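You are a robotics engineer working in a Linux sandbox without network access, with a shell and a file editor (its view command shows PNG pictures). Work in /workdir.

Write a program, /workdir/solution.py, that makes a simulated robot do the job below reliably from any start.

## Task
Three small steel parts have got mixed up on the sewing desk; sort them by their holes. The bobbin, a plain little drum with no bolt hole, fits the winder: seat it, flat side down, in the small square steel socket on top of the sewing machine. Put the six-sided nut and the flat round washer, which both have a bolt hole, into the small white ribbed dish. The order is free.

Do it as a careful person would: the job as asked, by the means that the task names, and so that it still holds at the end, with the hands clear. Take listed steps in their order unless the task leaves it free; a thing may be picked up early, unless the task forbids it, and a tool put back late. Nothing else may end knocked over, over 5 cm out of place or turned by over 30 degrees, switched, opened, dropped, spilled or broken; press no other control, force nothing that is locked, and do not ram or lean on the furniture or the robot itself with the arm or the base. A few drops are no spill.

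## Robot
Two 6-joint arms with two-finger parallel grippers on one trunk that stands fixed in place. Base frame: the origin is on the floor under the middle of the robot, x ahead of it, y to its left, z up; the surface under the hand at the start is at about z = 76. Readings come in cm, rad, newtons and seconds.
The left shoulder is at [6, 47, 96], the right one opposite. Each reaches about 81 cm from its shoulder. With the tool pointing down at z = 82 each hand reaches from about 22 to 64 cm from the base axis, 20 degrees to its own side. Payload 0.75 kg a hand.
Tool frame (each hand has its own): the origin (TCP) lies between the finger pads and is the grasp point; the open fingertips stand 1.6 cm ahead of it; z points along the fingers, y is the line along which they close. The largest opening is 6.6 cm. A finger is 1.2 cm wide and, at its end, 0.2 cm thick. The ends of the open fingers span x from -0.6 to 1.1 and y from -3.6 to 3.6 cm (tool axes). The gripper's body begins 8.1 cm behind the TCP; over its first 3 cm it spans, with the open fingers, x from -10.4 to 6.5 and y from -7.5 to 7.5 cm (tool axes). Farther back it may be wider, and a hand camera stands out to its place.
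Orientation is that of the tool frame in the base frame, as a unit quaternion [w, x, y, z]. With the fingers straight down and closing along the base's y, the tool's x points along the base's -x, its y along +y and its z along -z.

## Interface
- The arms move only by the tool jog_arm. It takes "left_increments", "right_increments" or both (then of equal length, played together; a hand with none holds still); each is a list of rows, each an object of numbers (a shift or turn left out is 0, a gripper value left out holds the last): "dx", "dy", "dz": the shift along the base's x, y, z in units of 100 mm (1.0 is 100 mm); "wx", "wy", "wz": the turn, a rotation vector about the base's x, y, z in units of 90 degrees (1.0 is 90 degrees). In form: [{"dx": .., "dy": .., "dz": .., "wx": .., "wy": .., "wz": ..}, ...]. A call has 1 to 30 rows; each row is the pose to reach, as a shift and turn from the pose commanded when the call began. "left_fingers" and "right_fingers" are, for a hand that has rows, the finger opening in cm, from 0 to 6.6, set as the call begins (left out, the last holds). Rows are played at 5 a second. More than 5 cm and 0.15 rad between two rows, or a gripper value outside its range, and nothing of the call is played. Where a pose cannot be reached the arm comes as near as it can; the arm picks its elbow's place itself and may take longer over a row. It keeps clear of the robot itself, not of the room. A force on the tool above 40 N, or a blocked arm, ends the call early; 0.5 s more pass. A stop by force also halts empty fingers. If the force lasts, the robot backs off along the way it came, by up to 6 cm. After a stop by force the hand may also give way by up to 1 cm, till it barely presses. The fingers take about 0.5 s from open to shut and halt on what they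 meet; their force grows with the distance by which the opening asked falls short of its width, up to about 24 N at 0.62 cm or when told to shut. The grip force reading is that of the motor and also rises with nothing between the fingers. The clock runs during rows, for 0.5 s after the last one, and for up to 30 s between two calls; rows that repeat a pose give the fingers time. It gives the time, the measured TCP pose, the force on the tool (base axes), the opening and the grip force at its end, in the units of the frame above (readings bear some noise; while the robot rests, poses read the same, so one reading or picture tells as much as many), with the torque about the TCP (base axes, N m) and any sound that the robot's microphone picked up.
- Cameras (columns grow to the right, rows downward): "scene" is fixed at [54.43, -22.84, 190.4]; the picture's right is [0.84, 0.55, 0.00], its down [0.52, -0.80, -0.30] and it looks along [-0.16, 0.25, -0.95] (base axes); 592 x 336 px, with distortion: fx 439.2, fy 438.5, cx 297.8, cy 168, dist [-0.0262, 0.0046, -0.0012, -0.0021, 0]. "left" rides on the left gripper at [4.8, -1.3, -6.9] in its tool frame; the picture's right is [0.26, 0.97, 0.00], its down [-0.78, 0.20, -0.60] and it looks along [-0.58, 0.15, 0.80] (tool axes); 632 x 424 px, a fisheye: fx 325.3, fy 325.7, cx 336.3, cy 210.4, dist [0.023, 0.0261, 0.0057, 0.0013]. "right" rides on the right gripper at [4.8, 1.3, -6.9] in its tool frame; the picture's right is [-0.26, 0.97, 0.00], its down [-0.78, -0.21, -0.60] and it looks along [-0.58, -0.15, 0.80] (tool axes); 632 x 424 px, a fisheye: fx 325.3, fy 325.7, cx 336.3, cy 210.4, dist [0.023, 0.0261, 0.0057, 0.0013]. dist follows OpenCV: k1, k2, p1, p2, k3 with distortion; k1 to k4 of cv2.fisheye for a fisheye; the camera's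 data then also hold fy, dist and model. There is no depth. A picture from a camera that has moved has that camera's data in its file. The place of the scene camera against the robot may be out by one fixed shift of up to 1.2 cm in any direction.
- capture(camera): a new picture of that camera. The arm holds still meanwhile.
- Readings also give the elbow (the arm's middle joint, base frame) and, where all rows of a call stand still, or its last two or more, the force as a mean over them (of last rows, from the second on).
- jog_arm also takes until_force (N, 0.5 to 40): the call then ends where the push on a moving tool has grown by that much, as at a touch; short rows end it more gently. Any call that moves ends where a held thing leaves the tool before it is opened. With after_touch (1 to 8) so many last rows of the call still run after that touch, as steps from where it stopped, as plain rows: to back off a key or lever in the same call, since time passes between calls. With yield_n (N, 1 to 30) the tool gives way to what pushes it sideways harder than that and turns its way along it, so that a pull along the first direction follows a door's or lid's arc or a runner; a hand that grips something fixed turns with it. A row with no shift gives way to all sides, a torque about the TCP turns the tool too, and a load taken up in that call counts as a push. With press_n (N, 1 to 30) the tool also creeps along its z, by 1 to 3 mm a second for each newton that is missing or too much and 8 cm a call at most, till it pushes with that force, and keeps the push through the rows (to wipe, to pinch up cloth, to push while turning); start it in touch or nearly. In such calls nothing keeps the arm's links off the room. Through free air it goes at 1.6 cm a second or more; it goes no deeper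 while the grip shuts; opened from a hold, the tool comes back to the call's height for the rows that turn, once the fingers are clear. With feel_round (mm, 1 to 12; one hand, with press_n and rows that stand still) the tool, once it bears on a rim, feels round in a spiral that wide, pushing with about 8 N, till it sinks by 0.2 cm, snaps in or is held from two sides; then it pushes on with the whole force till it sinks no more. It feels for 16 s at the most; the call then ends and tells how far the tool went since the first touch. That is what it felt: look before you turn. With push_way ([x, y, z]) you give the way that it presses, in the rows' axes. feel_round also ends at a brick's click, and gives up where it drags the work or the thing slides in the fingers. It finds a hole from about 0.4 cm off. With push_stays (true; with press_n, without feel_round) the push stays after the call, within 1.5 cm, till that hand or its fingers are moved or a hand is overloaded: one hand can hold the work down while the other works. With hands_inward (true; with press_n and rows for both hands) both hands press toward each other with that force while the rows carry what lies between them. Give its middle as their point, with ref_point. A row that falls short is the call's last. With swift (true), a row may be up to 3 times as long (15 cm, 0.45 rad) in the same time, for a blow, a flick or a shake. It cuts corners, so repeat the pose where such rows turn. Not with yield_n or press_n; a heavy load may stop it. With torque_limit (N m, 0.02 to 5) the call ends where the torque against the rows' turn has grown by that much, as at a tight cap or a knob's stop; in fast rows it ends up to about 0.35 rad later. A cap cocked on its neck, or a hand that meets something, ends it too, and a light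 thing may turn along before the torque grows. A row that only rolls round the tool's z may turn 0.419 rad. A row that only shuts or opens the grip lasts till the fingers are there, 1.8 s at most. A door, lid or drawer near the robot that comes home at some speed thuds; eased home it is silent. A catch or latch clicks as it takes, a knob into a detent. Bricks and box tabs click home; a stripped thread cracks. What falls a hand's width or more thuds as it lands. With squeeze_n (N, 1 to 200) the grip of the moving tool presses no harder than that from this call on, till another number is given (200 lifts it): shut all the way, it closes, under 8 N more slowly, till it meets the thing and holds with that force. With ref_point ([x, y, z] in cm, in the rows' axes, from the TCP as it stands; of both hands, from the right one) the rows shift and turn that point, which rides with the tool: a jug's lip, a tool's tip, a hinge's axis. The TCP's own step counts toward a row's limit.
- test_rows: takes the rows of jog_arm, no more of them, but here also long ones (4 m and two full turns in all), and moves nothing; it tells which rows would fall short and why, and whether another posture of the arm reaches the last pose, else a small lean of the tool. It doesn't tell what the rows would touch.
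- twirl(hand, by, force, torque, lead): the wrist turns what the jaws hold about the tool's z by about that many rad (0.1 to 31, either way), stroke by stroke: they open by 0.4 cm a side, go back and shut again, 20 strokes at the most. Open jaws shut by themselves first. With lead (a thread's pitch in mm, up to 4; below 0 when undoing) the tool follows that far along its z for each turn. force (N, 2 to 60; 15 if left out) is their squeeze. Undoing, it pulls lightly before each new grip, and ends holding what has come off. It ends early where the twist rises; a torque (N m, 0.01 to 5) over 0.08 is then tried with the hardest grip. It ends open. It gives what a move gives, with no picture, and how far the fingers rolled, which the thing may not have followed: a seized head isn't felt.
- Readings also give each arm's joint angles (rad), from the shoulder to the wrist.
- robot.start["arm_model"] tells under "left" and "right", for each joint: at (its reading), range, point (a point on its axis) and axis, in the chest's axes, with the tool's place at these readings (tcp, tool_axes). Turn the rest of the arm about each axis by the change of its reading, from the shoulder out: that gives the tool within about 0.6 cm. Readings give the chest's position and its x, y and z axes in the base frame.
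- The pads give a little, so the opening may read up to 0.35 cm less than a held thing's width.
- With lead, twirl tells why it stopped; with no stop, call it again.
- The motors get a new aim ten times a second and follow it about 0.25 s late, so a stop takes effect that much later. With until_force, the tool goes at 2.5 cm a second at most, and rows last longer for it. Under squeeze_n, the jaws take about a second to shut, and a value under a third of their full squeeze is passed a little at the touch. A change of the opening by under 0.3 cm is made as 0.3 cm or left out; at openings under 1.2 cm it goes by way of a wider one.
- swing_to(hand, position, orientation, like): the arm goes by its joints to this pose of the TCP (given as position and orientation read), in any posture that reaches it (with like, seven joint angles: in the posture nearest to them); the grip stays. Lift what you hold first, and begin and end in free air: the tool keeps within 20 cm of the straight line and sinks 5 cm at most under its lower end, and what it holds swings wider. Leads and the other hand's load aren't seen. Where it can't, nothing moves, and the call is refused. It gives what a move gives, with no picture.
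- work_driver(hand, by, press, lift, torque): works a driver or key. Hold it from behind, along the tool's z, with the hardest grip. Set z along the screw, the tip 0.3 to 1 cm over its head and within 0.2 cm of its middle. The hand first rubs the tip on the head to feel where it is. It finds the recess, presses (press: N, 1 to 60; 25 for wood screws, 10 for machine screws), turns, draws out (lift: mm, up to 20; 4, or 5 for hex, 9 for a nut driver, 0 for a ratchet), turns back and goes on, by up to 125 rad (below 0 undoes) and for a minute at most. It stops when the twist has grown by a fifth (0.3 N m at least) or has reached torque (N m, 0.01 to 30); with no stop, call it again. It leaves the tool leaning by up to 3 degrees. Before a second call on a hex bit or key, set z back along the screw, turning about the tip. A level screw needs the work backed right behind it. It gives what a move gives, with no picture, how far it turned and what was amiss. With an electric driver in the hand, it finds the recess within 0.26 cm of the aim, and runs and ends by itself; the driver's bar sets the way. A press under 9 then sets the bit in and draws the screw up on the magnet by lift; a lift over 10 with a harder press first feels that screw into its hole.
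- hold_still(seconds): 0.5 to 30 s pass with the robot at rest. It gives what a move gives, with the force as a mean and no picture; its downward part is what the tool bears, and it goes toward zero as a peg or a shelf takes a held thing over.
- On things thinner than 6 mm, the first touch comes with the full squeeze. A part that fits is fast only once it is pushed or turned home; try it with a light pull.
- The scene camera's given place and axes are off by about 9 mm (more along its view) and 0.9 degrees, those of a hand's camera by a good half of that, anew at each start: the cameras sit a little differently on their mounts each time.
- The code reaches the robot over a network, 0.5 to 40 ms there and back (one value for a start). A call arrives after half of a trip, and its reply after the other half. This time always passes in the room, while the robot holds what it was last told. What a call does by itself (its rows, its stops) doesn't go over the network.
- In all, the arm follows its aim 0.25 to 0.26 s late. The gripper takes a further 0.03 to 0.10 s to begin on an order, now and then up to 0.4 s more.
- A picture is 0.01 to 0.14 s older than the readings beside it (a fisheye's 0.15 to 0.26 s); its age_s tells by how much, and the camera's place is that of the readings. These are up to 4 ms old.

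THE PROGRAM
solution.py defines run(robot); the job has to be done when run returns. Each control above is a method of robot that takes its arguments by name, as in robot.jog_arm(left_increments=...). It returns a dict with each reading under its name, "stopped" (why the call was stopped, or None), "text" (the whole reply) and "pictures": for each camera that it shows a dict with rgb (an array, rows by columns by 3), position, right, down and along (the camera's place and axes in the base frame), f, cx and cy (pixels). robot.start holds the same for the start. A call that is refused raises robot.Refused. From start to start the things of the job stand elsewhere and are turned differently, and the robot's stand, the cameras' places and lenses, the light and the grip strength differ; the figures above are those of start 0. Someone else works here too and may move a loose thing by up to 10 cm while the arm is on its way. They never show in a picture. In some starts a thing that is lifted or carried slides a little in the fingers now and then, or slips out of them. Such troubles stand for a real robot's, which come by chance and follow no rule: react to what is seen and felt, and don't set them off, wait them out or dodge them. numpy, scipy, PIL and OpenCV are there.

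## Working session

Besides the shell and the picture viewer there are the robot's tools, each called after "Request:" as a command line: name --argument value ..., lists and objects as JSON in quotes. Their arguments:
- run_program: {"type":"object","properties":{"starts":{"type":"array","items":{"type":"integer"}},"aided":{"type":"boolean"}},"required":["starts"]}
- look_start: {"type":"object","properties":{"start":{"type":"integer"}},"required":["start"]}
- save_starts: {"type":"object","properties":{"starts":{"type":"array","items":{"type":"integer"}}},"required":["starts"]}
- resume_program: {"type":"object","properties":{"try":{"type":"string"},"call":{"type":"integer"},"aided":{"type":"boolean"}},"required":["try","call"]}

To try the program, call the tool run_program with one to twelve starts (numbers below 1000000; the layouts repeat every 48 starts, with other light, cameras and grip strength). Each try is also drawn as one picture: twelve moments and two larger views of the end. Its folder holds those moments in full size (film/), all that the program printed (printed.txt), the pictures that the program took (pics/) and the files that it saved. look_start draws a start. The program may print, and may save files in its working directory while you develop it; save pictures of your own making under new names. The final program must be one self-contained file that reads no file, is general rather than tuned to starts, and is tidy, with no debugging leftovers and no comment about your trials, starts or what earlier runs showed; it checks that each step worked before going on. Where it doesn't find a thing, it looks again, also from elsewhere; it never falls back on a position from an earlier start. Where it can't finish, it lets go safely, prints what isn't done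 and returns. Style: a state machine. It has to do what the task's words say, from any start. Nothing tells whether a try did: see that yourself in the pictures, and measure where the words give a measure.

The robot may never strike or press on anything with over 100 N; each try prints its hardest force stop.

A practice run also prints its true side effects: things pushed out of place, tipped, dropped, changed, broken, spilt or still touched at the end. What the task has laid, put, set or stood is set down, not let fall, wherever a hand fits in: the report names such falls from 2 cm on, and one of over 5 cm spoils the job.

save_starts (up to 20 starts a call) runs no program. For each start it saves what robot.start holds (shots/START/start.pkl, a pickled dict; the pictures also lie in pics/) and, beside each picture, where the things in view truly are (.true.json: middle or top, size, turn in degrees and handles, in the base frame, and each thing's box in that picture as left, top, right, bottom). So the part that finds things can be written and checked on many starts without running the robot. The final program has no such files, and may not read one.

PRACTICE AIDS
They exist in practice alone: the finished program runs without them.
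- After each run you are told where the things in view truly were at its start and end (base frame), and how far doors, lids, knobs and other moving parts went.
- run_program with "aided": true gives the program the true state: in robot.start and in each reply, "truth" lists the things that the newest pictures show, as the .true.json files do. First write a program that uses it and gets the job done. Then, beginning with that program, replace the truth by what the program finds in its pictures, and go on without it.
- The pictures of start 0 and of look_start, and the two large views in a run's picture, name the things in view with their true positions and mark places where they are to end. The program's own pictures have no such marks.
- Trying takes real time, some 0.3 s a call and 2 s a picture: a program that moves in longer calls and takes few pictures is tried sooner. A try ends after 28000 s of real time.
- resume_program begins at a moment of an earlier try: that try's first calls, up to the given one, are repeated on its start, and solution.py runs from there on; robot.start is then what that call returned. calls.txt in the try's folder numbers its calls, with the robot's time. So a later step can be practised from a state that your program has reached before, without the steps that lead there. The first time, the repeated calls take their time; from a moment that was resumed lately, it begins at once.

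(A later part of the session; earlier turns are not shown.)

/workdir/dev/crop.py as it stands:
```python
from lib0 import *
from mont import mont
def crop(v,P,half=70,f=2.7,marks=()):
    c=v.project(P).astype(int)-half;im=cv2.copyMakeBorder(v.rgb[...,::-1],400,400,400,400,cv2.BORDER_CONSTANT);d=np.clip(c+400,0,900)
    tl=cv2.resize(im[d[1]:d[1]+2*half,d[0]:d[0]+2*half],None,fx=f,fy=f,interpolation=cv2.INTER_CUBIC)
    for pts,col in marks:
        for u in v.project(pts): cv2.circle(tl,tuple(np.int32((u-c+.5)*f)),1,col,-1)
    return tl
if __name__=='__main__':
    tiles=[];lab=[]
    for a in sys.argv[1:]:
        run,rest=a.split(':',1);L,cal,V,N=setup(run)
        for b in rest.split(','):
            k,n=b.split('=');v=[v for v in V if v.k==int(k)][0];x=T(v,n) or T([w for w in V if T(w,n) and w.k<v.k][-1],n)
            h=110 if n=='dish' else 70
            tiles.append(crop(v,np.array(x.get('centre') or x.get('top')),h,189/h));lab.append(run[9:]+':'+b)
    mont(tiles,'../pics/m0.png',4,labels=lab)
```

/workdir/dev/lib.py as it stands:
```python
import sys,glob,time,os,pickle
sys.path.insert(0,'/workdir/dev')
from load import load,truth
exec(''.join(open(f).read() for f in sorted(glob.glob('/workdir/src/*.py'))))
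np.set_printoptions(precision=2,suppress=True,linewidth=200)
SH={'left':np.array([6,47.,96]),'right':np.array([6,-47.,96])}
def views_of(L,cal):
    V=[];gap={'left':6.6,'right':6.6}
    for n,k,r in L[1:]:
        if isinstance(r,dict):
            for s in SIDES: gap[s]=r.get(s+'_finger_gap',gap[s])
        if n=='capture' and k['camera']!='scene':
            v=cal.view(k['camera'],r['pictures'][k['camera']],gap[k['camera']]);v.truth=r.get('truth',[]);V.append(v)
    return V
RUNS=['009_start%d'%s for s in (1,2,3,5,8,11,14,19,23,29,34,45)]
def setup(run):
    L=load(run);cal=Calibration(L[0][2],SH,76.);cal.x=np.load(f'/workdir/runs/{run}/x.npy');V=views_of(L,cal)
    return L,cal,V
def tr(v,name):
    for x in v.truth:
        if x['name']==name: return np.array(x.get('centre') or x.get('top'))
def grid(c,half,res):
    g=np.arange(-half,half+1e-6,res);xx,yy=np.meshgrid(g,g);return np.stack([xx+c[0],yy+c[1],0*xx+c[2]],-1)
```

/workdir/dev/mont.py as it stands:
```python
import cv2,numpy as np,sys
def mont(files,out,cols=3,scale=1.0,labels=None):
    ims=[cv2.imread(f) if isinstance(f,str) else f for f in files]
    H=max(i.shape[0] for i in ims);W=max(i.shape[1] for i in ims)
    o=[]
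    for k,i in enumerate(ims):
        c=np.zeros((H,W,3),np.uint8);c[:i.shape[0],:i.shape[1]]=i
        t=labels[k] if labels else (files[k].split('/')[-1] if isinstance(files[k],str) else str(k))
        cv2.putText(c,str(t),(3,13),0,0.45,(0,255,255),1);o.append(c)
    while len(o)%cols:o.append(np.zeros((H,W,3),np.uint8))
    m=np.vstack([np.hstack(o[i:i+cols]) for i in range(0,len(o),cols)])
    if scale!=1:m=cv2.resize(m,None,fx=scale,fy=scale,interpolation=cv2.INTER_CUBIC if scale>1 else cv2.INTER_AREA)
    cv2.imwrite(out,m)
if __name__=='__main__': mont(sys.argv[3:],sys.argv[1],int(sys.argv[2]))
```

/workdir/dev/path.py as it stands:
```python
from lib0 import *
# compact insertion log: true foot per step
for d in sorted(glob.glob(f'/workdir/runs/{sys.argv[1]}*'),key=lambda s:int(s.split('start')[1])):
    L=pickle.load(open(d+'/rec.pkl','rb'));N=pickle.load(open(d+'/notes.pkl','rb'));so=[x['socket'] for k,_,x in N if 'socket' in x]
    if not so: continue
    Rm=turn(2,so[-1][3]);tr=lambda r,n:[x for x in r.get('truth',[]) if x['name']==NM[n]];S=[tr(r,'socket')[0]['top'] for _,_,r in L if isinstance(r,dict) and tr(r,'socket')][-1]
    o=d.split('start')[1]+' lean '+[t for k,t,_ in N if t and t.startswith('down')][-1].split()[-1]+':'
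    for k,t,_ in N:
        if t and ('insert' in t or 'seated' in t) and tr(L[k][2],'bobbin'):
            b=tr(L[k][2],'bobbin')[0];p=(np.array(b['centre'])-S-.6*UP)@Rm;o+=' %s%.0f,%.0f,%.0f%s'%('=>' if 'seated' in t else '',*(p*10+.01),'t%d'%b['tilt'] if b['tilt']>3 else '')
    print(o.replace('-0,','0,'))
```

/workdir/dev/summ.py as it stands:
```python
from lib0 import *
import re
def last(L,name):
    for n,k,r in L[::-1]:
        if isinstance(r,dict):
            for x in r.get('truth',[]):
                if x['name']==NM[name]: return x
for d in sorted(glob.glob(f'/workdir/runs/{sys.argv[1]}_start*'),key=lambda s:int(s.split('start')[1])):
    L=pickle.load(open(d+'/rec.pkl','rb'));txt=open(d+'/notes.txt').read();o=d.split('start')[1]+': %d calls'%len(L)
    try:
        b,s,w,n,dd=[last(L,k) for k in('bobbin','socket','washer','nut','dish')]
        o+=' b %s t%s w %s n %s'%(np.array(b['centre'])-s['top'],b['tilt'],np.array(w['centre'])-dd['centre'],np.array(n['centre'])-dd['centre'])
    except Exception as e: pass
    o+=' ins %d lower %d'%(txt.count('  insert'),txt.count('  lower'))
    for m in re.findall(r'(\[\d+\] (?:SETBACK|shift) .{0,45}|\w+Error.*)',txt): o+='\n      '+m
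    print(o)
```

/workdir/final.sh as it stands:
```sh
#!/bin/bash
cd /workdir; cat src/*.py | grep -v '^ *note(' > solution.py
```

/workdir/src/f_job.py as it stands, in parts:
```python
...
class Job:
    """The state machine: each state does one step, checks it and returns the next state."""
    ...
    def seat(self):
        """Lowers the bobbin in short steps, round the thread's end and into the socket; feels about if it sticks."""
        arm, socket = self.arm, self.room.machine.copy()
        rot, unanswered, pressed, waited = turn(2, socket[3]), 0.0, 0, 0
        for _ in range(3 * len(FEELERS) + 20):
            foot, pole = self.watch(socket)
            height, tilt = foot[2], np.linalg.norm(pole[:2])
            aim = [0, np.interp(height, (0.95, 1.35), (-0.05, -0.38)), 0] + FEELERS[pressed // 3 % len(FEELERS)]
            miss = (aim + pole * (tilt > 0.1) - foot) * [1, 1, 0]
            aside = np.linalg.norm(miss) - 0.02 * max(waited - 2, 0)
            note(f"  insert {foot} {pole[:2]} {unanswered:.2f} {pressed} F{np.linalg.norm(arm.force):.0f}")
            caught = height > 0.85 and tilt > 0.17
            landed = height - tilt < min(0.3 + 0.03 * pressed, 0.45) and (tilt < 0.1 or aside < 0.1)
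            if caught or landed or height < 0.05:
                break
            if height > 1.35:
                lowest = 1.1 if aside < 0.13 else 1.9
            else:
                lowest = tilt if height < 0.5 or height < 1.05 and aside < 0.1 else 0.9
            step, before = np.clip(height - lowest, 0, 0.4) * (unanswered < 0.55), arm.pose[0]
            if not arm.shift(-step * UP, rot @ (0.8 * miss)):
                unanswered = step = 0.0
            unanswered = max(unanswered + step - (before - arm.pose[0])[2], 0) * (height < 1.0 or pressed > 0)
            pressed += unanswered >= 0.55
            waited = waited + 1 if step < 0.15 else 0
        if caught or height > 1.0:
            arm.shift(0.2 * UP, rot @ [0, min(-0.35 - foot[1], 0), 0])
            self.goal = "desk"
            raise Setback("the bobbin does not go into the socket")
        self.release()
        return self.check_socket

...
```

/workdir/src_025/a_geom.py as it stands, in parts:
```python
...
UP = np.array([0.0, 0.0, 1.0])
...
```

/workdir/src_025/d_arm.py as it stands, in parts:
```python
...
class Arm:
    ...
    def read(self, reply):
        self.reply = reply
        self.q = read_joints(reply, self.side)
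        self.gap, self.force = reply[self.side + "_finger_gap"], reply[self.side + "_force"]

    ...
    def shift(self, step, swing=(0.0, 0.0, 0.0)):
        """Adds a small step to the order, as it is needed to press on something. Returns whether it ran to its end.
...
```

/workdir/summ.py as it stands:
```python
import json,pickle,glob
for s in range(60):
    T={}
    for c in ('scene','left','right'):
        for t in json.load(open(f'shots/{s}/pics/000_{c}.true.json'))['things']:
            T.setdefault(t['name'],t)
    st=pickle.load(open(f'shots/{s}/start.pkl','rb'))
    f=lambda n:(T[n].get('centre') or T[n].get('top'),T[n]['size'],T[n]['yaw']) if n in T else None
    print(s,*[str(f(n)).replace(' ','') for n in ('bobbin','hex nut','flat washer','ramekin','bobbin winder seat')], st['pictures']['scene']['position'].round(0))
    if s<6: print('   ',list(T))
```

```bash
cd /workdir/dev && cat lib0.py | head -50; cat ins.py; for s in 96 112 114 119 133 134 136 1274 2016 2281 2547; do echo $s $(grep -o " s0\.[0-9]*" ../runs/027_start$s/notes.txt | cut -c5-); done
```

```text
from lib import *
def note(*a,**k): pass
NM={'bobbin':'bobbin','nut':'hex nut','washer':'flat washer','dish':'ramekin','socket':'bobbin winder seat'}
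def setup(run):
    L=load(run);N=pickle.load(open(f'/workdir/runs/{run}/notes.pkl','rb'));cal=Calibration(L[0][2],SH,76.)
    cal.x=[d['x'] for _,_,d in N if 'x' in d][-1];V=views_of(L,cal)
    for v,k in zip(V,[k for k,(n,kw,r) in enumerate(L) if n=='capture' and kw['camera']!='scene']): v.k=k
    return L,cal,V,N
def T(v,name):
    for x in v.truth:
        if x['name']==NM[name]: return x
from lib0 import *
from crop import crop
from mont import mont
import re
# per watch: estimate against truth
show=len(sys.argv)>2
for d in sorted(glob.glob(f'/workdir/runs/{sys.argv[1]}*'),key=lambda s:int(s.split('start')[1])):
    run=d[14:];L,cal,V,N=setup(run);so=[x['socket'] for k,_,x in N if 'socket' in x]
    if not so: continue
    so=so[-1];Rm=turn(2,so[3]);S=np.array([T(v,'socket') for v in V if T(v,'socket')][-1]['top']);print(run);tl=[];lab=[]
    for v in V:
        txt=[t for k,t,_ in N if k==v.k and t and ('insert' in t or 'watch' in t or 'seated' in t)]
        if txt and T(v,'bobbin'):
            b=T(v,'bobbin');print('  %d true %s t%d'%(v.k,(np.array(b['centre'])-S-.6*UP)@Rm,b['tilt']),' '.join(txt))
            if show and int(sys.argv[2])<=v.k<=int(sys.argv[3]): tl.append(crop(v,so[:3]+(np.array(b['centre'])-S),90,1.6));lab.append(str(v.k))
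    if show: mont(tl,'../pics/m0.png',5,labels=lab)
96 45 47 49 42 42 40 38 45 42
112 24 22 20 24 23 25 24 24 25 24 26 27 26 25 26 25 25 23 23 29 28
114 22 18 20 18 18 20 20 23 22 22 20 24 25
119 21 21 21 22 25 24 28 27 30 29
133 44 44 52 48 44 42 41 37 35 36 33 36 29
134 47 44 48 51 52 46 43 42 44 44 44 45 33
136 29 31 31 28 30 29 28 24
1274 36 36 43 39 40 32 36 36 41 36
2016 43 41 43 52 54 48 47 43 40 36
2281 46 46 46 48 49 52 56 48 46 54 52 48
2547 42 43 46 46 42 33 36 40 37 38 37 40 37 42 44 44 43 44 44 38
```

```bash
cd /workdir/dev && cat mach.py; python ins.py 027_start112 | cut -c1-170; python ins.py 027_start2547 | cut -c1-170
```

```text
from lib0 import *
for pre in sys.argv[1:]:
  for d in sorted(glob.glob(f'/workdir/runs/{pre}*'),key=lambda s:int(s.split('start')[1])):
    L=pickle.load(open(d+'/rec.pkl','rb'));N=pickle.load(open(d+'/notes.pkl','rb'))
    st=[(k,x['state']) for k,t,x in N if 'state' in x]
    last={};out=[]
    for k,(n,kw,r) in enumerate(L):
        if isinstance(r,dict):
            for x in r.get('truth',[]):
                if x['name'] in('bobbin winder seat','sewing machine run button','sewing machine','sewing machine stitch dial'):
                    c=np.array(x.get('centre',x.get('top')))
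                    if x['name'] in last and np.abs(c-last[x['name']][1]).max()>0.11:
                        out.append(f"{x['name'][-6:]} {last[x['name']][0]}->{k} {[s for j,s in st if j<k][-1]} {c-last[x['name']][1]}")
                        last[x['name']]=(k,c)
                    elif x['name'] in last: last[x['name']]=(k,last[x['name']][1])
                    else: last[x['name']]=(k,c)
    if out: print(d[14:],out)
027_start112
  103 true [ 0.2 -0.4  2.7] t0   watch c0.11 [-0.05  0.2   0.04] s0.24 [0.01 0.07 0.  ]   insert [ 0.16 -0.44  2.6 ] [-0.01  0.01] 0.00 0 F9
  105 true [ 0.  -0.4  2.2] t0   watch c0.07 [-0.02 -0.06 -0.01] s0.22 [ 0.05 -0.08 -0.02]   insert [ 0.07 -0.53  2.17] [-0.  0.] 0.00 0 F19
  107 true [ 0.1 -0.3  2.1] t0   watch c0.10 [-0.   -0.05 -0.01] s0.20 [-0.07  0.01  0.01]   insert [ 0.11 -0.43  2.08] [-0.01 -0.  ] 0.00 0 F9
  109 true [-0.1 -0.3  1.8] t1   watch c0.10 [ 0.01 -0.12 -0.03] s0.24 [ 0.04  0.03 -0.01]   insert [-0.14 -0.32  1.7 ] [ 0.01 -0.  ] 0.00 0 F8
  111 true [ 0.  -0.4  1.5] t0   watch c0.07 [-0.01 -0.02 -0.  ] s0.23 [-0.04 -0.03  0.01]   insert [-0.05 -0.41  1.48] [ 0. -0.] 0.00 0 F7
  113 true [ 0.1 -0.4  1.4] t0   watch c0.13 [-0.03 -0.04 -0.  ] s0.25 [0. 0. 0.]   insert [ 0.08 -0.32  1.35] [-0. -0.] 0.00 0 F5
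  115 true [ 0.  -0.4  1. ] t1   watch c0.13 [ 0.04  0.04 -0.  ] s0.24 [ 0.04  0.03 -0.01]   insert [ 0.02 -0.32  0.97] [ 0. -0.] 0.00 0 F4
  117 true [ 0.1 -0.3  1. ] t1   watch c0.07 [-0.02 -0.07 -0.01] s0.24 [-0.01 -0.07 -0.  ]   insert [ 0.04 -0.34  0.95] [-0.   -0.01] 0.05 0 F7
  119 true [-0.1 -0.1  0.9] t2   watch c0.04 [-0.02  0.16  0.04] s0.25 [0. 0. 0.]   insert [-0.11 -0.05  0.81] [ 0.01 -0.02] 0.00 0 F4
  121 true [-0.1 -0.1  0.9] t2   watch c0.09 [0.02 0.14 0.02] s0.24 [-0.04 -0.03  0.01]   insert [-0.11 -0.21  0.79] [ 0.   -0.02] 0.00 0 F11
  123 true [-0.1 -0.1  0.8] t2   watch c0.03 [-0.03 -0.02  0.  ] s0.26 [0. 0. 0.]   insert [-0.15 -0.22  0.73] [ 0.   -0.03] 0.00 0 F3
  125 true [-0.1 -0.1  0.8] t2   watch c0.04 [-0.03 -0.03 -0.  ] s0.27 [0. 0. 0.]   insert [-0.15 -0.22  0.73] [ 0.   -0.03] 0.00 0 F8
  127 true [-0.1 -0.1  0.8] t2   watch c0.04 [-0.03  0.18  0.05] s0.26 [ 0.06  0.1  -0.  ]   insert [-0.11 -0.2   0.71] [-0.   -0.03] 0.00 0 F16
  129 true [-0.1  0.   0.8] t2   watch c0.07 [-0.02  0.02  0.01] s0.25 [-0.01 -0.07 -0.01]   insert [-0.14 -0.21  0.68] [-0.   -0.04] 0.00 0 F20
  131 true [0.  0.  0.7] t3   watch c0.08 [-0.03 -0.04 -0.  ] s0.26 [-0.04 -0.03  0.  ]   insert [-0.07 -0.21  0.66] [-0.01 -0.04] 0.00 0 F5
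  133 true [0.1 0.  0.7] t3   watch c0.06 [-0.01  0.06  0.02] s0.25 [ 0.08  0.06 -0.01]   insert [ 0.09 -0.12  0.63] [-0.02 -0.05] 0.38 0 F6
  135 true [0.1 0.  0.7] t3   watch c0.08 [-0.02  0.05  0.02] s0.25 [-0.03  0.04  0.01]   insert [ 0.12 -0.15  0.64] [-0.02 -0.05] 0.40 0 F16
  137 true [0.1 0.  0.7] t3   watch c0.10 [-0.01 -0.03 -0.  ] s0.23 [-0.01 -0.07 -0.01]   insert [ 0.13 -0.17  0.69] [-0.02 -0.05] 0.45 0 F12
  139 true [0.1 0.  0.7] t3   watch c0.09 [0.01 0.18 0.04] s0.23 [0. 0. 0.]   insert [ 0.09 -0.33  0.64] [-0.02 -0.05] 0.44 0 F7
  141 true [-0.1  0.   0.6] t4   watch c0.06 [-0.01 -0.2  -0.05] s0.29 [ 0.05 -0.26 -0.05]   insert [-0.15 -0.32  0.39] [-0.   -0.07] 0.25 0 F9
  143 true [-0.1  0.   0.5] t5   watch c0.07 [-0.   -0.2  -0.05] s0.28 [ 0.03 -0.04 -0.01]   insert [-0.12 -0.34  0.35] [-0.01 -0.07] 0.54 0 F11
  154 true [ 0.3  0.2 -0. ] t0 seated [0.16 0.32 0.09] [0. 0. 1.]
027_start2547
  107 true [ 0.  -0.1  2.4] t1   watch c0.13 [-0.04  0.06 -0.08] s0.42 [0. 0. 0.]   insert [ 0.12 -0.28  2.26] [ 0. -0.] 0.00 0 F20
  109 true [ 0.2 -0.3  2.5] t1   watch c0.15 [-0.   -0.01  0.01] s0.43 [0. 0. 0.]   insert [ 0.3  -0.44  2.37] [-0.    0.01] 0.00 0 F6
  111 true [ 0.  -0.3  2. ] t2   watch c0.16 [ 0.    0.03 -0.03] s0.46 [-0.03  0.04 -0.09]   insert [ 0.04 -0.45  1.91] [0.   0.01] 0.00 0 F11
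  113 true [-0.1 -0.3  1.5] t2   watch c0.18 [-0.01 -0.03  0.03] s0.46 [-0.03 -0.04  0.05]   insert [-0.03 -0.45  1.4 ] [0. 0.] 0.00 0 F4
  115 true [-0.1 -0.3  1.3] t2   watch c0.21 [ 0.01  0.02 -0.02] s0.42 [ 0.04  0.02 -0.01]   insert [-0.03 -0.41  1.18] [0.01 0.  ] 0.00 0 F11
  117 true [-0.1 -0.1  1.1] t1   watch c0.16 [-0.    0.   -0.01] s0.33 [0. 0. 0.]   insert [-0.04 -0.3   1.  ] [ 0.01 -0.  ] 0.00 0 F10
  119 true [-0.1 -0.1  1.1] t1   watch c0.17 [ 0.01  0.   -0.  ] s0.36 [0. 0. 0.]   insert [-0.   -0.22  0.97] [ 0.01 -0.01] 0.00 0 F4
  121 true [-0.1 -0.1  1. ] t1   watch c0.13 [-0.03 -0.01  0.  ] s0.40 [0. 0. 0.]   insert [-0.02 -0.23  0.91] [ 0.   -0.02] 0.01 0 F10
  123 true [-0.3 -0.1  0.9] t1   watch c0.11 [0.01 0.   0.01] s0.37 [-0.04 -0.02  0.01]   insert [-0.2  -0.22  0.83] [ 0.01 -0.02] 0.00 0 F4
  125 true [-0.3 -0.1  0.9] t2   watch c0.13 [ 0.02  0.02 -0.02] s0.38 [ 0.09  0.04 -0.01]   insert [-0.2  -0.25  0.79] [ 0.   -0.03] 0.00 0 F5
  127 true [-0.3 -0.1  0.9] t2   watch c0.14 [-0.03 -0.02  0.  ] s0.37 [-0.02  0.02 -0.04]   insert [-0.2  -0.21  0.71] [ 0.   -0.03] 0.00 0 F6
  129 true [-0.1 -0.1  0.8] t1   watch c0.13 [ 0.01  0.02 -0.02] s0.40 [-0.09 -0.05  0.01]   insert [-0.1  -0.22  0.75] [-0.   -0.03] 0.00 0 F5
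  131 true [-0.1 -0.1  0.8] t2   watch c0.17 [ 0.02 -0.    0.02] s0.37 [0.06 0.   0.04]   insert [-0.06 -0.2   0.71] [-0.01 -0.04] 0.00 0 F6
  133 true [-0.1 -0.1  0.8] t2   watch c0.16 [ 0.01  0.   -0.  ] s0.42 [-0.02  0.02 -0.04]   insert [-0.11 -0.22  0.66] [-0.01 -0.04] 0.39 0 F12
  135 true [-0.1  0.   0.7] t2   watch c0.16 [-0.04 -0.   -0.02] s0.44 [-0.04 -0.02  0.  ]   insert [-0.07 -0.19  0.61] [-0.02 -0.05] 0.31 0 F7
  137 true [-0.1  0.   0.7] t2   watch c0.20 [-0.01 -0.02  0.02] s0.44 [0. 0. 0.]   insert [-0.07 -0.18  0.59] [-0.02 -0.05] 0.30 0 F7
  139 true [-0.1  0.   0.7] t3   watch c0.16 [-0.   -0.01  0.02] s0.43 [0. 0. 0.]   insert [-0.08 -0.16  0.54] [-0.02 -0.06] 0.27 0 F8
  141 true [-0.1  0.   0.7] t3   watch c0.15 [0. 0. 0.] s0.44 [ 0.06 -0.    0.04]   insert [-0.04 -0.17  0.55] [-0.02 -0.06] 0.24 0 F8
  143 true [-0.1  0.   0.5] t3   watch c0.18 [ 0.03  0.02 -0.  ] s0.44 [-0.03 -0.05  0.05]   insert [ 0.01 -0.2   0.37] [-0.02 -0.06] 0.42 0 F18
  145 true [0.  0.  0.3] t6   watch c0.17 [ 0.01  0.02 -0.03] s0.38 [ 0.03  0.05 -0.05]   insert [ 0.08 -0.16  0.18] [-0.01 -0.13] 0.55 0 F15
  155 true [ 0.3  0.2 -0. ] t0 seated [ 0.19  0.05 -0.22] [0. 0. 1.]
```

```bash
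cd /workdir && python - <<'EOF'
p='src/f_job.py';s=open(p).read()
s=s.replace("caught = height > 0.85 and tilt > 0.17\n","caught = 0.85 < height < 1.8 and tilt > 0.24 - 0.12 * self.lean    # a tilt shows less well from above\n")
s=s.replace("waited = waited + 1 if step < 0.15 else 0\n","waited = 0 if step > 0.15 and height > 1.05 else waited + 1\n")
s=s.replace("            arm.shift(0.2 * UP, rot @ [0, min(-0.35 - foot[1], 0), 0])\n","")
s=s.replace("np.interp(height, (0.95, 1.35), (-0.05, -0.38))","np.interp(height, (0.95, 1.35), (-0.07, -0.38))")
s=s.replace("aside = np.linalg.norm(miss) - 0.02 * max(waited - 2, 0)","aside = np.linalg.norm(miss) - 0.02 * max(waited - 1, 0)")
open(p,'w').write(s)
EOF
sed -n '/def seat(self/,/def check_socket/p' src/f_job.py
cat > dev/hook3.py <<'EOF'


# ---- experiment: bobbin only; the first attempt is aimed onto the thread to test the abort rule
GOALS={"bobbin":"socket"}
_watch=Job.watch
def watch(self,socket):
    foot,pole=_watch(self,socket)
    if self.tries['bobbin']==1: foot=foot-[0,0.45,0]
    return foot,pole
Job.watch=watch
EOF
./build.sh dev/rec.py dev/hook3.py
```

```text
    def seat(self):
        """Lowers the bobbin in short steps, round the thread's end and into the socket; feels about if it sticks."""
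        arm, socket = self.arm, self.room.machine.copy()
        rot, unanswered, pressed, waited = turn(2, socket[3]), 0.0, 0, 0
        for _ in range(3 * len(FEELERS) + 20):
            foot, pole = self.watch(socket)
            height, tilt = foot[2], np.linalg.norm(pole[:2])
            aim = [0, np.interp(height, (0.95, 1.35), (-0.07, -0.38)), 0] + FEELERS[pressed // 3 % len(FEELERS)]
            miss = (aim + pole * (tilt > 0.1) - foot) * [1, 1, 0]
            aside = np.linalg.norm(miss) - 0.02 * max(waited - 1, 0)
            note(f"  insert {foot} {pole[:2]} {unanswered:.2f} {pressed} F{np.linalg.norm(arm.force):.0f}")
            caught = 0.85 < height < 1.8 and tilt > 0.24 - 0.12 * self.lean    # a tilt shows less well from above
            landed = height - tilt < min(0.3 + 0.03 * pressed, 0.45) and (tilt < 0.1 or aside < 0.1)
            if caught or landed or height < 0.05:
                break
            if height > 1.35:
                lowest = 1.1 if aside < 0.13 else 1.9
            else:
                lowest = tilt if height < 0.5 or height < 1.05 and aside < 0.1 else 0.9
            step, before = np.clip(height - lowest, 0, 0.4) * (unanswered < 0.55), arm.pose[0]
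            if not arm.shift(-step * UP, rot @ (0.8 * miss)):
                unanswered = step = 0.0
            unanswered = max(unanswered + step - (before - arm.pose[0])[2], 0) * (height < 1.0 or pressed > 0)
            pressed += unanswered >= 0.55
            waited = 0 if step > 0.15 and height > 1.05 else waited + 1
        if caught or height > 1.0:
            self.goal = "desk"
            raise Setback("the bobbin does not go into the socket")
        self.release()
        return self.check_socket

    def check_socket(self):
```

Request:
run_program --starts '[2016,2281,2547,136,133,132]' --aided true

```text
start 2016: the program ran to its end; ended at 215 s after 112 calls; force stops 0; side effects: none; picture: runs/028_start2016/film.png
truly, at the start (base frame, cm): bobbin middle [35.4, 12.0, 76.6], turned -113.0 degrees; bobbin winder seat top [52.2, 8.0, 102.0], turned -90.0 degrees; hex nut middle [35.1, 3.8, 76.4], turned -91.0 degrees; ramekin middle [48.8, -13.0, 78.3], turned 109.0 degrees; flat washer middle [44.1, -2.0, 76.1], turned 94.0 degrees; sewing machine run button middle [48.8, 33.0, 93.0], slid to -0.0 (shut 0.0, open 0.3); thread spool middle [38.0, 50.0, 78.2], turned -90.0 degrees; flat battery middle [38.0, -34.0, 76.7], turned -90.0 degrees; flat battery middle [38.0, -30.0, 76.7], turned -82.0 degrees; battery charger middle [52.0, -45.0, 77.7], turned -90.0 degrees
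truly, at the end (base frame, cm): bobbin middle [52.5, 8.3, 102.6], turned 133.0 degrees; bobbin winder seat top [52.2, 8.0, 102.0], turned -90.0 degrees; hex nut middle [35.1, 3.8, 76.4], turned -91.0 degrees; ramekin middle [48.8, -13.0, 78.3], turned 109.0 degrees; flat washer middle [44.1, -2.0, 76.1], turned 94.0 degrees; sewing machine run button middle [48.9, 33.0, 93.0], slid to -0.0 (shut 0.0, open 0.3); thread spool middle [38.0, 50.0, 78.2], turned -90.0 degrees; flat battery middle [38.0, -34.0, 76.7], turned -90.0 degrees; flat battery middle [38.0, -30.0, 76.7], turned -82.0 degrees
truly, parts that move: sewing machine run button slides from 0 (shut) to 3 (open) mm: -0 at the start, -0 to -0 on the way, -0 at the end; sewing machine stitch dial turns from 0 (shut) to 180 (open) degrees: 0 at the start, 0 to 0 on the way, 0 at the end; sewing machine winder lever slides from 0 (shut) to 12 (open) mm: 0 at the start, 0 to 0 on the way, 0 at the end; sewing machine handwheel turns from 0 (shut) to 360 (open) degrees: 0 at the start, 0 to 0 on the way, -0 at the end; sewing machine power switch slides from 0 (shut) to 12 (open) mm: -0 at the start, -0 to -0 on the way, -0 at the end

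start 2281: the program ran to its end; ended at 273 s after 135 calls; force stops 0; side effects: none; picture: runs/028_start2281/film.png
truly, at the start (base frame, cm): bobbin middle [38.2, 22.3, 76.6], turned -113.0 degrees; bobbin winder seat top [57.2, 13.0, 102.0], turned -90.0 degrees; hex nut middle [36.9, 13.4, 76.4], turned -1.0 degrees; ramekin middle [55.1, -8.7, 78.3], turned 8.0 degrees; flat washer middle [43.9, -5.9, 76.1], turned 8.0 degrees; sewing machine stitch dial middle [52.0, 12.5, 92.0], turned to 0.0 degrees (shut 0.0, open 180.0); sewing machine winder lever middle [60.9, 9.5, 102.7], slid to 0.0 (shut 0.0, open 1.2); sewing machine handwheel middle [59.0, 5.8, 96.0], turned to 0.0 degrees (shut 0.0, open 360.0); sewing machine run button middle [53.8, 38.0, 93.0], slid to -0.0 (shut 0.0, open 0.3); sewing machine middle [59.0, 25.0, 91.5], turned -90.0 degrees; flat battery middle [43.0, -29.0, 76.7], turned -90.0 degrees
truly, at the end (base frame, cm): bobbin middle [57.2, 12.9, 102.6], turned -69.0 degrees; bobbin winder seat top [57.2, 13.0, 102.0], turned -90.0 degrees; hex nut middle [36.9, 13.4, 76.4], turned -1.0 degrees; ramekin middle [55.1, -8.7, 78.3], turned 8.0 degrees; flat washer middle [43.9, -5.9, 76.1], turned 8.0 degrees; sewing machine run button middle [53.9, 38.0, 93.0], slid to -0.0 (shut 0.0, open 0.3); thread spool middle [43.0, 55.0, 78.2], turned -90.0 degrees
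truly, parts that move: sewing machine stitch dial turns from 0 (shut) to 180 (open) degrees: 0 at the start, 0 to 0 on the way, 0 at the end; sewing machine winder lever slides from 0 (shut) to 12 (open) mm: 0 at the start, 0 to 0 on the way, 0 at the end; sewing machine handwheel turns from 0 (shut) to 360 (open) degrees: 0 at the start, 0 to 0 on the way, -0 at the end; sewing machine run button slides from 0 (shut) to 3 (open) mm: -0 at the start, -0 to -0 on the way, -0 at the end; sewing machine power switch slides from 0 (shut) to 12 (open) mm: -0 at the start, -0 to -0 on the way, -0 at the end

start 2547: the program ran to its end; ended at 260 s after 146 calls; force stops 0; side effects: none; picture: runs/028_start2547/film.png
truly, at the start (base frame, cm): bobbin middle [25.4, 2.2, 76.6], turned 143.0 degrees; bobbin winder seat top [47.2, 13.0, 102.0], turned -90.0 degrees; hex nut middle [32.4, -13.8, 76.4], turned 33.0 degrees; ramekin middle [44.7, -5.9, 78.3], turned -103.0 degrees; flat washer middle [33.7, -9.6, 76.1], turned 42.0 degrees; sewing machine run button middle [43.8, 38.0, 93.0], slid to -0.0 (shut 0.0, open 0.3); thread spool middle [33.0, 55.0, 78.2], turned -90.0 degrees; sewing machine middle [49.0, 25.0, 91.5], turned -90.0 degrees; battery charger middle [47.0, -40.0, 77.7], turned -90.0 degrees; flat battery middle [33.0, -29.0, 76.7], turned -90.0 degrees; sewing machine stitch dial middle [42.0, 12.5, 92.0], turned to 0.0 degrees (shut 0.0, open 180.0); blunt pencil middle [35.5, -66.5, 76.4], turned -86.0 degrees; sewing machine winder lever middle [50.9, 9.5, 102.7], slid to 0.0 (shut 0.0, open 1.2); flat battery middle [33.0, -25.0, 76.7], turned -82.0 degrees
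truly, at the end (base frame, cm): bobbin middle [47.5, 13.3, 102.6], turned -153.0 degrees; bobbin winder seat top [47.2, 13.0, 102.0], turned -90.0 degrees; hex nut middle [32.4, -13.8, 76.4], turned 33.0 degrees; ramekin middle [44.7, -5.9, 78.3], turned -103.0 degrees; flat washer middle [33.7, -9.6, 76.1], turned 42.0 degrees; sewing machine run button middle [43.9, 38.0, 93.0], slid to -0.0 (shut 0.0, open 0.3); thread spool middle [33.0, 55.0, 78.2], turned -90.0 degrees; sewing machine middle [49.0, 25.0, 91.5], turned -90.0 degrees; battery charger middle [47.0, -40.0, 77.7], turned -90.0 degrees; flat battery middle [33.0, -29.0, 76.7], turned -90.0 degrees; sewing machine stitch dial middle [42.0, 12.5, 92.0], turned to 0.0 degrees (shut 0.0, open 180.0); blunt pencil middle [35.5, -66.5, 76.4], turned -86.0 degrees
truly, parts that move: sewing machine run button slides from 0 (shut) to 3 (open) mm: -0 at the start, -0 to -0 on the way, -0 at the end; sewing machine stitch dial turns from 0 (shut) to 180 (open) degrees: 0 at the start, 0 to 0 on the way, 0 at the end; sewing machine winder lever slides from 0 (shut) to 12 (open) mm: 0 at the start, 0 to 0 on the way, 0 at the end; sewing machine handwheel turns from 0 (shut) to 360 (open) degrees: 0 at the start, 0 to 0 on the way, 0 at the end; sewing machine power switch slides from 0 (shut) to 12 (open) mm: -0 at the start, -0 to -0 on the way, -0 at the end

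start 136: the program ran to its end; ended at 276 s after 129 calls; force stops 0; side effects: none; picture: runs/028_start136/film.png
truly, at the start (base frame, cm): bobbin middle [36.1, -32.5, 76.6], turned 43.0 degrees; bobbin winder seat top [49.6, -31.2, 102.0], turned -135.0 degrees; hex nut middle [39.3, -27.6, 76.4], turned -91.0 degrees; ramekin middle [29.8, -48.9, 78.3], turned -94.0 degrees; flat washer middle [28.4, -36.8, 76.1], turned -27.0 degrees; rubber stamp middle [38.2, -56.6, 79.4], turned -135.0 degrees; battery charger middle [12.0, -68.6, 77.7], turned -135.0 degrees; sewing machine handwheel middle [45.8, -37.6, 96.0], turned to 0.0 degrees (shut 0.0, open 360.0); ink pad middle [36.8, -69.3, 76.6], turned -135.0 degrees; sewing machine stitch dial middle [45.6, -27.9, 92.0], turned to 0.0 degrees (shut 0.0, open 180.0); sewing machine power switch middle [43.3, -27.7, 79.2], slid to -0.0 (shut 0.0, open 1.2); sewing machine winder lever middle [49.8, -36.3, 102.7], slid to 0.0 (shut 0.0, open 1.2); craft chest right top drawer middle [36.9, 76.5, 86.6], slid to 0.0 (shut 0.0, open 21.8); coin middle [24.0, 84.9, 96.1], turned -135.0 degrees; coin middle [29.3, 83.8, 96.1], turned -115.0 degrees; craft chest right sixth drawer middle [36.9, 76.5, 74.3], slid to 0.0 (shut 0.0, open 21.8)
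truly, at the end (base frame, cm): bobbin middle [49.6, -31.3, 102.6], turned -158.0 degrees; bobbin winder seat top [49.6, -31.2, 102.0], turned -135.0 degrees; hex nut middle [39.3, -27.6, 76.4], turned -91.0 degrees; ramekin middle [29.8, -48.9, 78.3], turned -94.0 degrees; flat washer middle [28.4, -36.8, 76.1], turned -27.0 degrees; sewing machine winder lever middle [49.8, -36.3, 102.7], slid to 0.0 (shut 0.0, open 1.2); sewing machine handwheel middle [45.8, -37.6, 96.0], turned to 0.0 degrees (shut 0.0, open 360.0); sewing machine stitch dial middle [45.6, -27.9, 92.0], turned to 0.0 degrees (shut 0.0, open 180.0); shed key middle [41.0, 73.5, 96.1], turned -105.0 degrees; rubber stamp middle [38.2, -56.6, 79.4], turned -135.0 degrees; craft chest right top drawer middle [36.9, 76.5, 86.6], slid to 0.0 (shut 0.0, open 21.8); sewing machine power switch middle [43.3, -27.7, 79.2], slid to -0.0 (shut 0.0, open 1.2); sewing machine middle [59.4, -24.0, 91.5], turned -135.0 degrees
truly, parts that move: sewing machine handwheel turns from 0 (shut) to 360 (open) degrees: 0 at the start, 0 to 0 on the way, 0 at the end; sewing machine stitch dial turns from 0 (shut) to 180 (open) degrees: 0 at the start, 0 to 0 on the way, 0 at the end; sewing machine power switch slides from 0 (shut) to 12 (open) mm: -0 at the start, -0 to -0 on the way, -0 at the end; sewing machine winder lever slides from 0 (shut) to 12 (open) mm: 0 at the start, 0 to 0 on the way, 0 at the end; craft chest right top drawer slides from 0 (shut) to 218 (open) mm: 0 at the start, 0 to 0 on the way, 0 at the end; craft chest right sixth drawer slides from 0 (shut) to 218 (open) mm: 0 at the start, 0 to 0 on the way, 0 at the end; sewing machine run button slides from 0 (shut) to 3 (open) mm: -0 at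 the start, -0 to -0 on the way, -0 at the end

start 133: the program ran to its end; ended at 218 s after 115 calls; force stops 0; side effects: none; picture: runs/028_start133/film.png
truly, at the start (base frame, cm): bobbin middle [34.0, 5.1, 76.6], turned -137.0 degrees; bobbin winder seat top [47.2, 8.0, 102.0], turned -90.0 degrees; hex nut middle [22.7, 2.4, 76.4], turned 179.0 degrees; ramekin middle [45.5, -6.1, 78.3], turned 83.0 degrees; flat washer middle [43.9, -16.3, 76.1], turned 163.0 degrees; sewing machine run button middle [43.8, 33.0, 93.0], slid to -0.0 (shut 0.0, open 0.3); thread spool middle [33.0, 50.0, 78.2], turned -90.0 degrees; flat battery middle [33.0, -34.0, 76.7], turned -90.0 degrees; battery charger middle [47.0, -45.0, 77.7], turned -90.0 degrees; flat battery middle [33.0, -30.0, 76.7], turned -82.0 degrees; sewing machine middle [49.0, 20.0, 91.5], turned -90.0 degrees
truly, at the end (base frame, cm): bobbin middle [47.3, 8.2, 102.6], turned 122.0 degrees; bobbin winder seat top [47.2, 8.0, 102.0], turned -90.0 degrees; hex nut middle [22.7, 2.4, 76.4], turned 179.0 degrees; ramekin middle [45.5, -6.1, 78.3], turned 83.0 degrees; flat washer middle [43.9, -16.3, 76.1], turned 163.0 degrees; sewing machine run button middle [43.9, 33.0, 93.0], slid to -0.0 (shut 0.0, open 0.3); thread spool middle [33.0, 50.0, 78.2], turned -90.0 degrees; flat battery middle [33.0, -34.0, 76.7], turned -90.0 degrees; battery charger middle [47.0, -45.0, 77.7], turned -90.0 degrees; flat battery middle [33.0, -30.0, 76.7], turned -82.0 degrees; sewing machine middle [49.0, 20.0, 91.5], turned -90.0 degrees
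truly, parts that move: sewing machine run button slides from 0 (shut) to 3 (open) mm: -0 at the start, -0 to -0 on the way, -0 at the end; sewing machine stitch dial turns from 0 (shut) to 180 (open) degrees: 0 at the start, 0 to 0 on the way, 0 at the end; sewing machine winder lever slides from 0 (shut) to 12 (open) mm: 0 at the start, 0 to 0 on the way, 0 at the end; sewing machine handwheel turns from 0 (shut) to 360 (open) degrees: 0 at the start, 0 to 0 on the way, -0 at the end; sewing machine power switch slides from 0 (shut) to 12 (open) mm: -0 at the start, -0 to -0 on the way, -0 at the end

start 132: the program ran to its end; ended at 228 s after 114 calls; force stops 0; side effects: none; picture: runs/028_start132/film.png
truly, at the start (base frame, cm): bobbin middle [38.4, 17.1, 76.6], turned 95.0 degrees; bobbin winder seat top [47.2, 13.0, 102.0], turned -90.0 degrees; hex nut middle [38.1, -5.7, 76.4], turned -144.0 degrees; ramekin middle [48.4, -3.2, 78.3], turned -157.0 degrees; flat washer middle [41.7, -12.7, 76.1], turned -9.0 degrees; sewing machine winder lever middle [50.9, 9.5, 102.7], slid to 0.0 (shut 0.0, open 1.2); sewing machine stitch dial middle [42.0, 12.5, 92.0], turned to 0.0 degrees (shut 0.0, open 180.0); sewing machine handwheel middle [49.0, 5.8, 96.0], turned to 0.0 degrees (shut 0.0, open 360.0); sewing machine middle [49.0, 25.0, 91.5], turned -90.0 degrees; sewing machine power switch middle [40.2, 11.0, 79.2], slid to -0.0 (shut 0.0, open 1.2); battery charger middle [47.0, -40.0, 77.7], turned -90.0 degrees; flat battery middle [33.0, -29.0, 76.7], turned -90.0 degrees; blunt pencil middle [35.5, -66.5, 76.4], turned -86.0 degrees
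truly, at the end (base frame, cm): bobbin middle [47.4, 12.9, 102.6], turned -33.0 degrees; bobbin winder seat top [47.2, 13.0, 102.0], turned -90.0 degrees; hex nut middle [38.1, -5.7, 76.4], turned -144.0 degrees; ramekin middle [48.4, -3.2, 78.3], turned -157.0 degrees; flat washer middle [41.7, -12.7, 76.1], turned -9.0 degrees; sewing machine run button middle [43.9, 38.0, 93.0], slid to -0.0 (shut 0.0, open 0.3); thread spool middle [33.0, 55.0, 78.2], turned -90.0 degrees; sewing machine middle [49.0, 25.0, 91.5], turned -90.0 degrees; battery charger middle [47.0, -40.0, 77.7], turned -90.0 degrees; flat battery middle [33.0, -29.0, 76.7], turned -90.0 degrees; sewing machine stitch dial middle [42.0, 12.5, 92.0], turned to 0.0 degrees (shut 0.0, open 180.0); blunt pencil middle [35.5, -66.5, 76.4], turned -86.0 degrees
truly, parts that move: sewing machine winder lever slides from 0 (shut) to 12 (open) mm: 0 at the start, 0 to 0 on the way, 0 at the end; sewing machine stitch dial turns from 0 (shut) to 180 (open) degrees: 0 at the start, 0 to 0 on the way, 0 at the end; sewing machine handwheel turns from 0 (shut) to 360 (open) degrees: 0 at the start, 0 to 0 on the way, 0 at the end; sewing machine power switch slides from 0 (shut) to 12 (open) mm: -0 at the start, -0 to -0 on the way, -0 at the end; sewing machine run button slides from 0 (shut) to 3 (open) mm: -0 at the start, -0 to -0 on the way, -0 at the end
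```

```bash
cd /workdir/dev && python summ.py 028 | grep -v calls; python path.py 028; python mach.py 028; grep -h insert ../runs/028_start2016/notes.txt ../runs/028_start2547/notes.txt | head -22
```

```text
      [50] SETBACK the bobbin is not where it was
      [67] SETBACK the bobbin does not go into the socket
      [70] SETBACK the bobbin does not go into the socket
      [75] SETBACK the bobbin does not go into the socket
132 lean -25: 1,-4,19 0,-6,20 1,-5,19 0,-4,19 -1,-4,15 0,-4,12 -1,-4,7 1,-5,7 1,-5,7 -1,-1,5t6 -1,-1,5t6 -1,-1,5t6 0,-1,3t6 0,1,1t5 2,-1,1t5 =>2,-1,0
133 lean 35: 0,-4,21 2,-3,19 2,-1,18 -1,1,17 0,0,17 2,-2,13 2,-2,13 1,0,11 0,0,9 -1,0,9 -2,0,6 -2,0,5 -2,0,5 -2,0,5t4 -2,0,4t4 -2,0,4t5 0,0,4t5 1,0,4t5 1,1,1t9 =>1,2,0
136 lean -15: 4,-1,24 1,1,20 1,2,16 1,4,16 3,-3,23 1,-4,18 0,-4,11 0,-3,10 -1,-2,6 0,-1,6 0,-1,1 =>1,-1,0
2016 lean 40: -1,-2,21 0,-1,18 0,-1,19 1,0,17 1,0,15 -1,0,12 -1,0,9 -2,0,8 -3,0,6t4 -3,0,6t5 -3,0,5t5 -3,0,5t6 -3,0,5t7 -3,0,5t7 -3,0,6t7 -2,0,6t7 -2,0,6t7 -2,0,6t7 2,0,3t8 =>3,3,0
2281 lean 40: 1,-3,21 1,-1,21 1,0,20 0,0,15t10 0,-3,22 1,-4,17 1,-4,15 0,-3,12 0,-3,10 0,-2,9 0,-2,9 -2,0,7 -2,0,6 2,-1,8 1,0,5 0,-1,0 =>0,-1,0
2547 lean 30: 1,-1,25 2,0,24 -1,2,21 -1,3,18 -1,2,16t5 -1,2,15t8 0,1,14t19 2,1,25 1,-3,26 0,-2,22 -1,-2,17 -2,-1,13 -1,-1,12 -1,0,10 -1,0,10 -2,0,9 -3,0,7 -3,0,7 -3,0,7 -3,0,7 -3,0,7 -3,0,7 -1,0,7 0,0,2 =>3,3,0
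[62]   insert [-0.16 -0.63  2.14] [-0.   -0.01] 0.00 0 F27
[64]   insert [ 0.01 -0.52  1.83] [-0.   -0.02] 0.00 0 F19
[66]   insert [ 0.05 -0.49  1.94] [-0.   -0.02] 0.00 0 F31
[68]   insert [ 0.13 -0.41  1.74] [-0.   -0.03] 0.00 0 F3
[70]   insert [ 0.14 -0.43  1.54] [-0.   -0.02] 0.00 0 F13
[72]   insert [-0.08 -0.46  1.25] [ 0.   -0.03] 0.00 0 F13
[74]   insert [-0.14 -0.45  0.97] [ 0.   -0.03] 0.00 0 F12
[76]   insert [-0.24 -0.42  0.81] [-0.   -0.05] 0.00 0 F11
[78]   insert [-0.26 -0.45  0.66] [-0.   -0.06] 0.00 0 F21
[80]   insert [-0.28 -0.5   0.61] [-0.   -0.07] 0.00 0 F20
[82]   insert [-0.26 -0.41  0.57] [-0.01 -0.08] 0.00 0 F9
[84]   insert [-0.23 -0.46  0.53] [-0.01 -0.09] 0.00 0 F13
[86]   insert [-0.27 -0.45  0.59] [-0.02 -0.11] 0.07 0 F22
[88]   insert [-0.28 -0.43  0.56] [-0.02 -0.11] 0.03 0 F13
[90]   insert [-0.24 -0.36  0.62] [-0.03 -0.12] 0.12 0 F27
[92]   insert [-0.26 -0.38  0.62] [-0.03 -0.13] 0.14 0 F11
[94]   insert [-0.26 -0.4   0.67] [-0.03 -0.13] 0.12 0 F13
[96]   insert [-0.19 -0.46  0.59] [-0.03 -0.14] 0.00 0 F13
[98]   insert [ 0.12 -0.38  0.42] [-0.05 -0.15] 0.28 0 F32
[63]   insert [ 0.19 -0.7   2.31] [ 0.01 -0.  ] 0.00 0 F23
[65]   insert [ 0.29 -0.66  2.22] [ 0.   -0.01] 0.00 0 F11
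[67]   insert [-0.02 -0.44  1.91] [ 0.02 -0.02] 0.00 0 F7
```

```bash
cd /workdir && ./final.sh && awk 'length>120' solution.py; python -m pyflakes solution.py 2>/dev/null; python -c "import solution"; cp solution.py final_029.py; python -c "print([48*(63+i)+l for i,l in enumerate([2,4,9,12,13,14,17,18,19,22,23,24])]);print([48*(80+i)+l for i,l in enumerate([27,28,29,30,32,33,34,37,38,39,40,43])])"
```

```text
[3026, 3076, 3129, 3180, 3229, 3278, 3329, 3378, 3427, 3478, 3527, 3576]
[3867, 3916, 3965, 4014, 4064, 4113, 4162, 4213, 4262, 4311, 4360, 4411]
```

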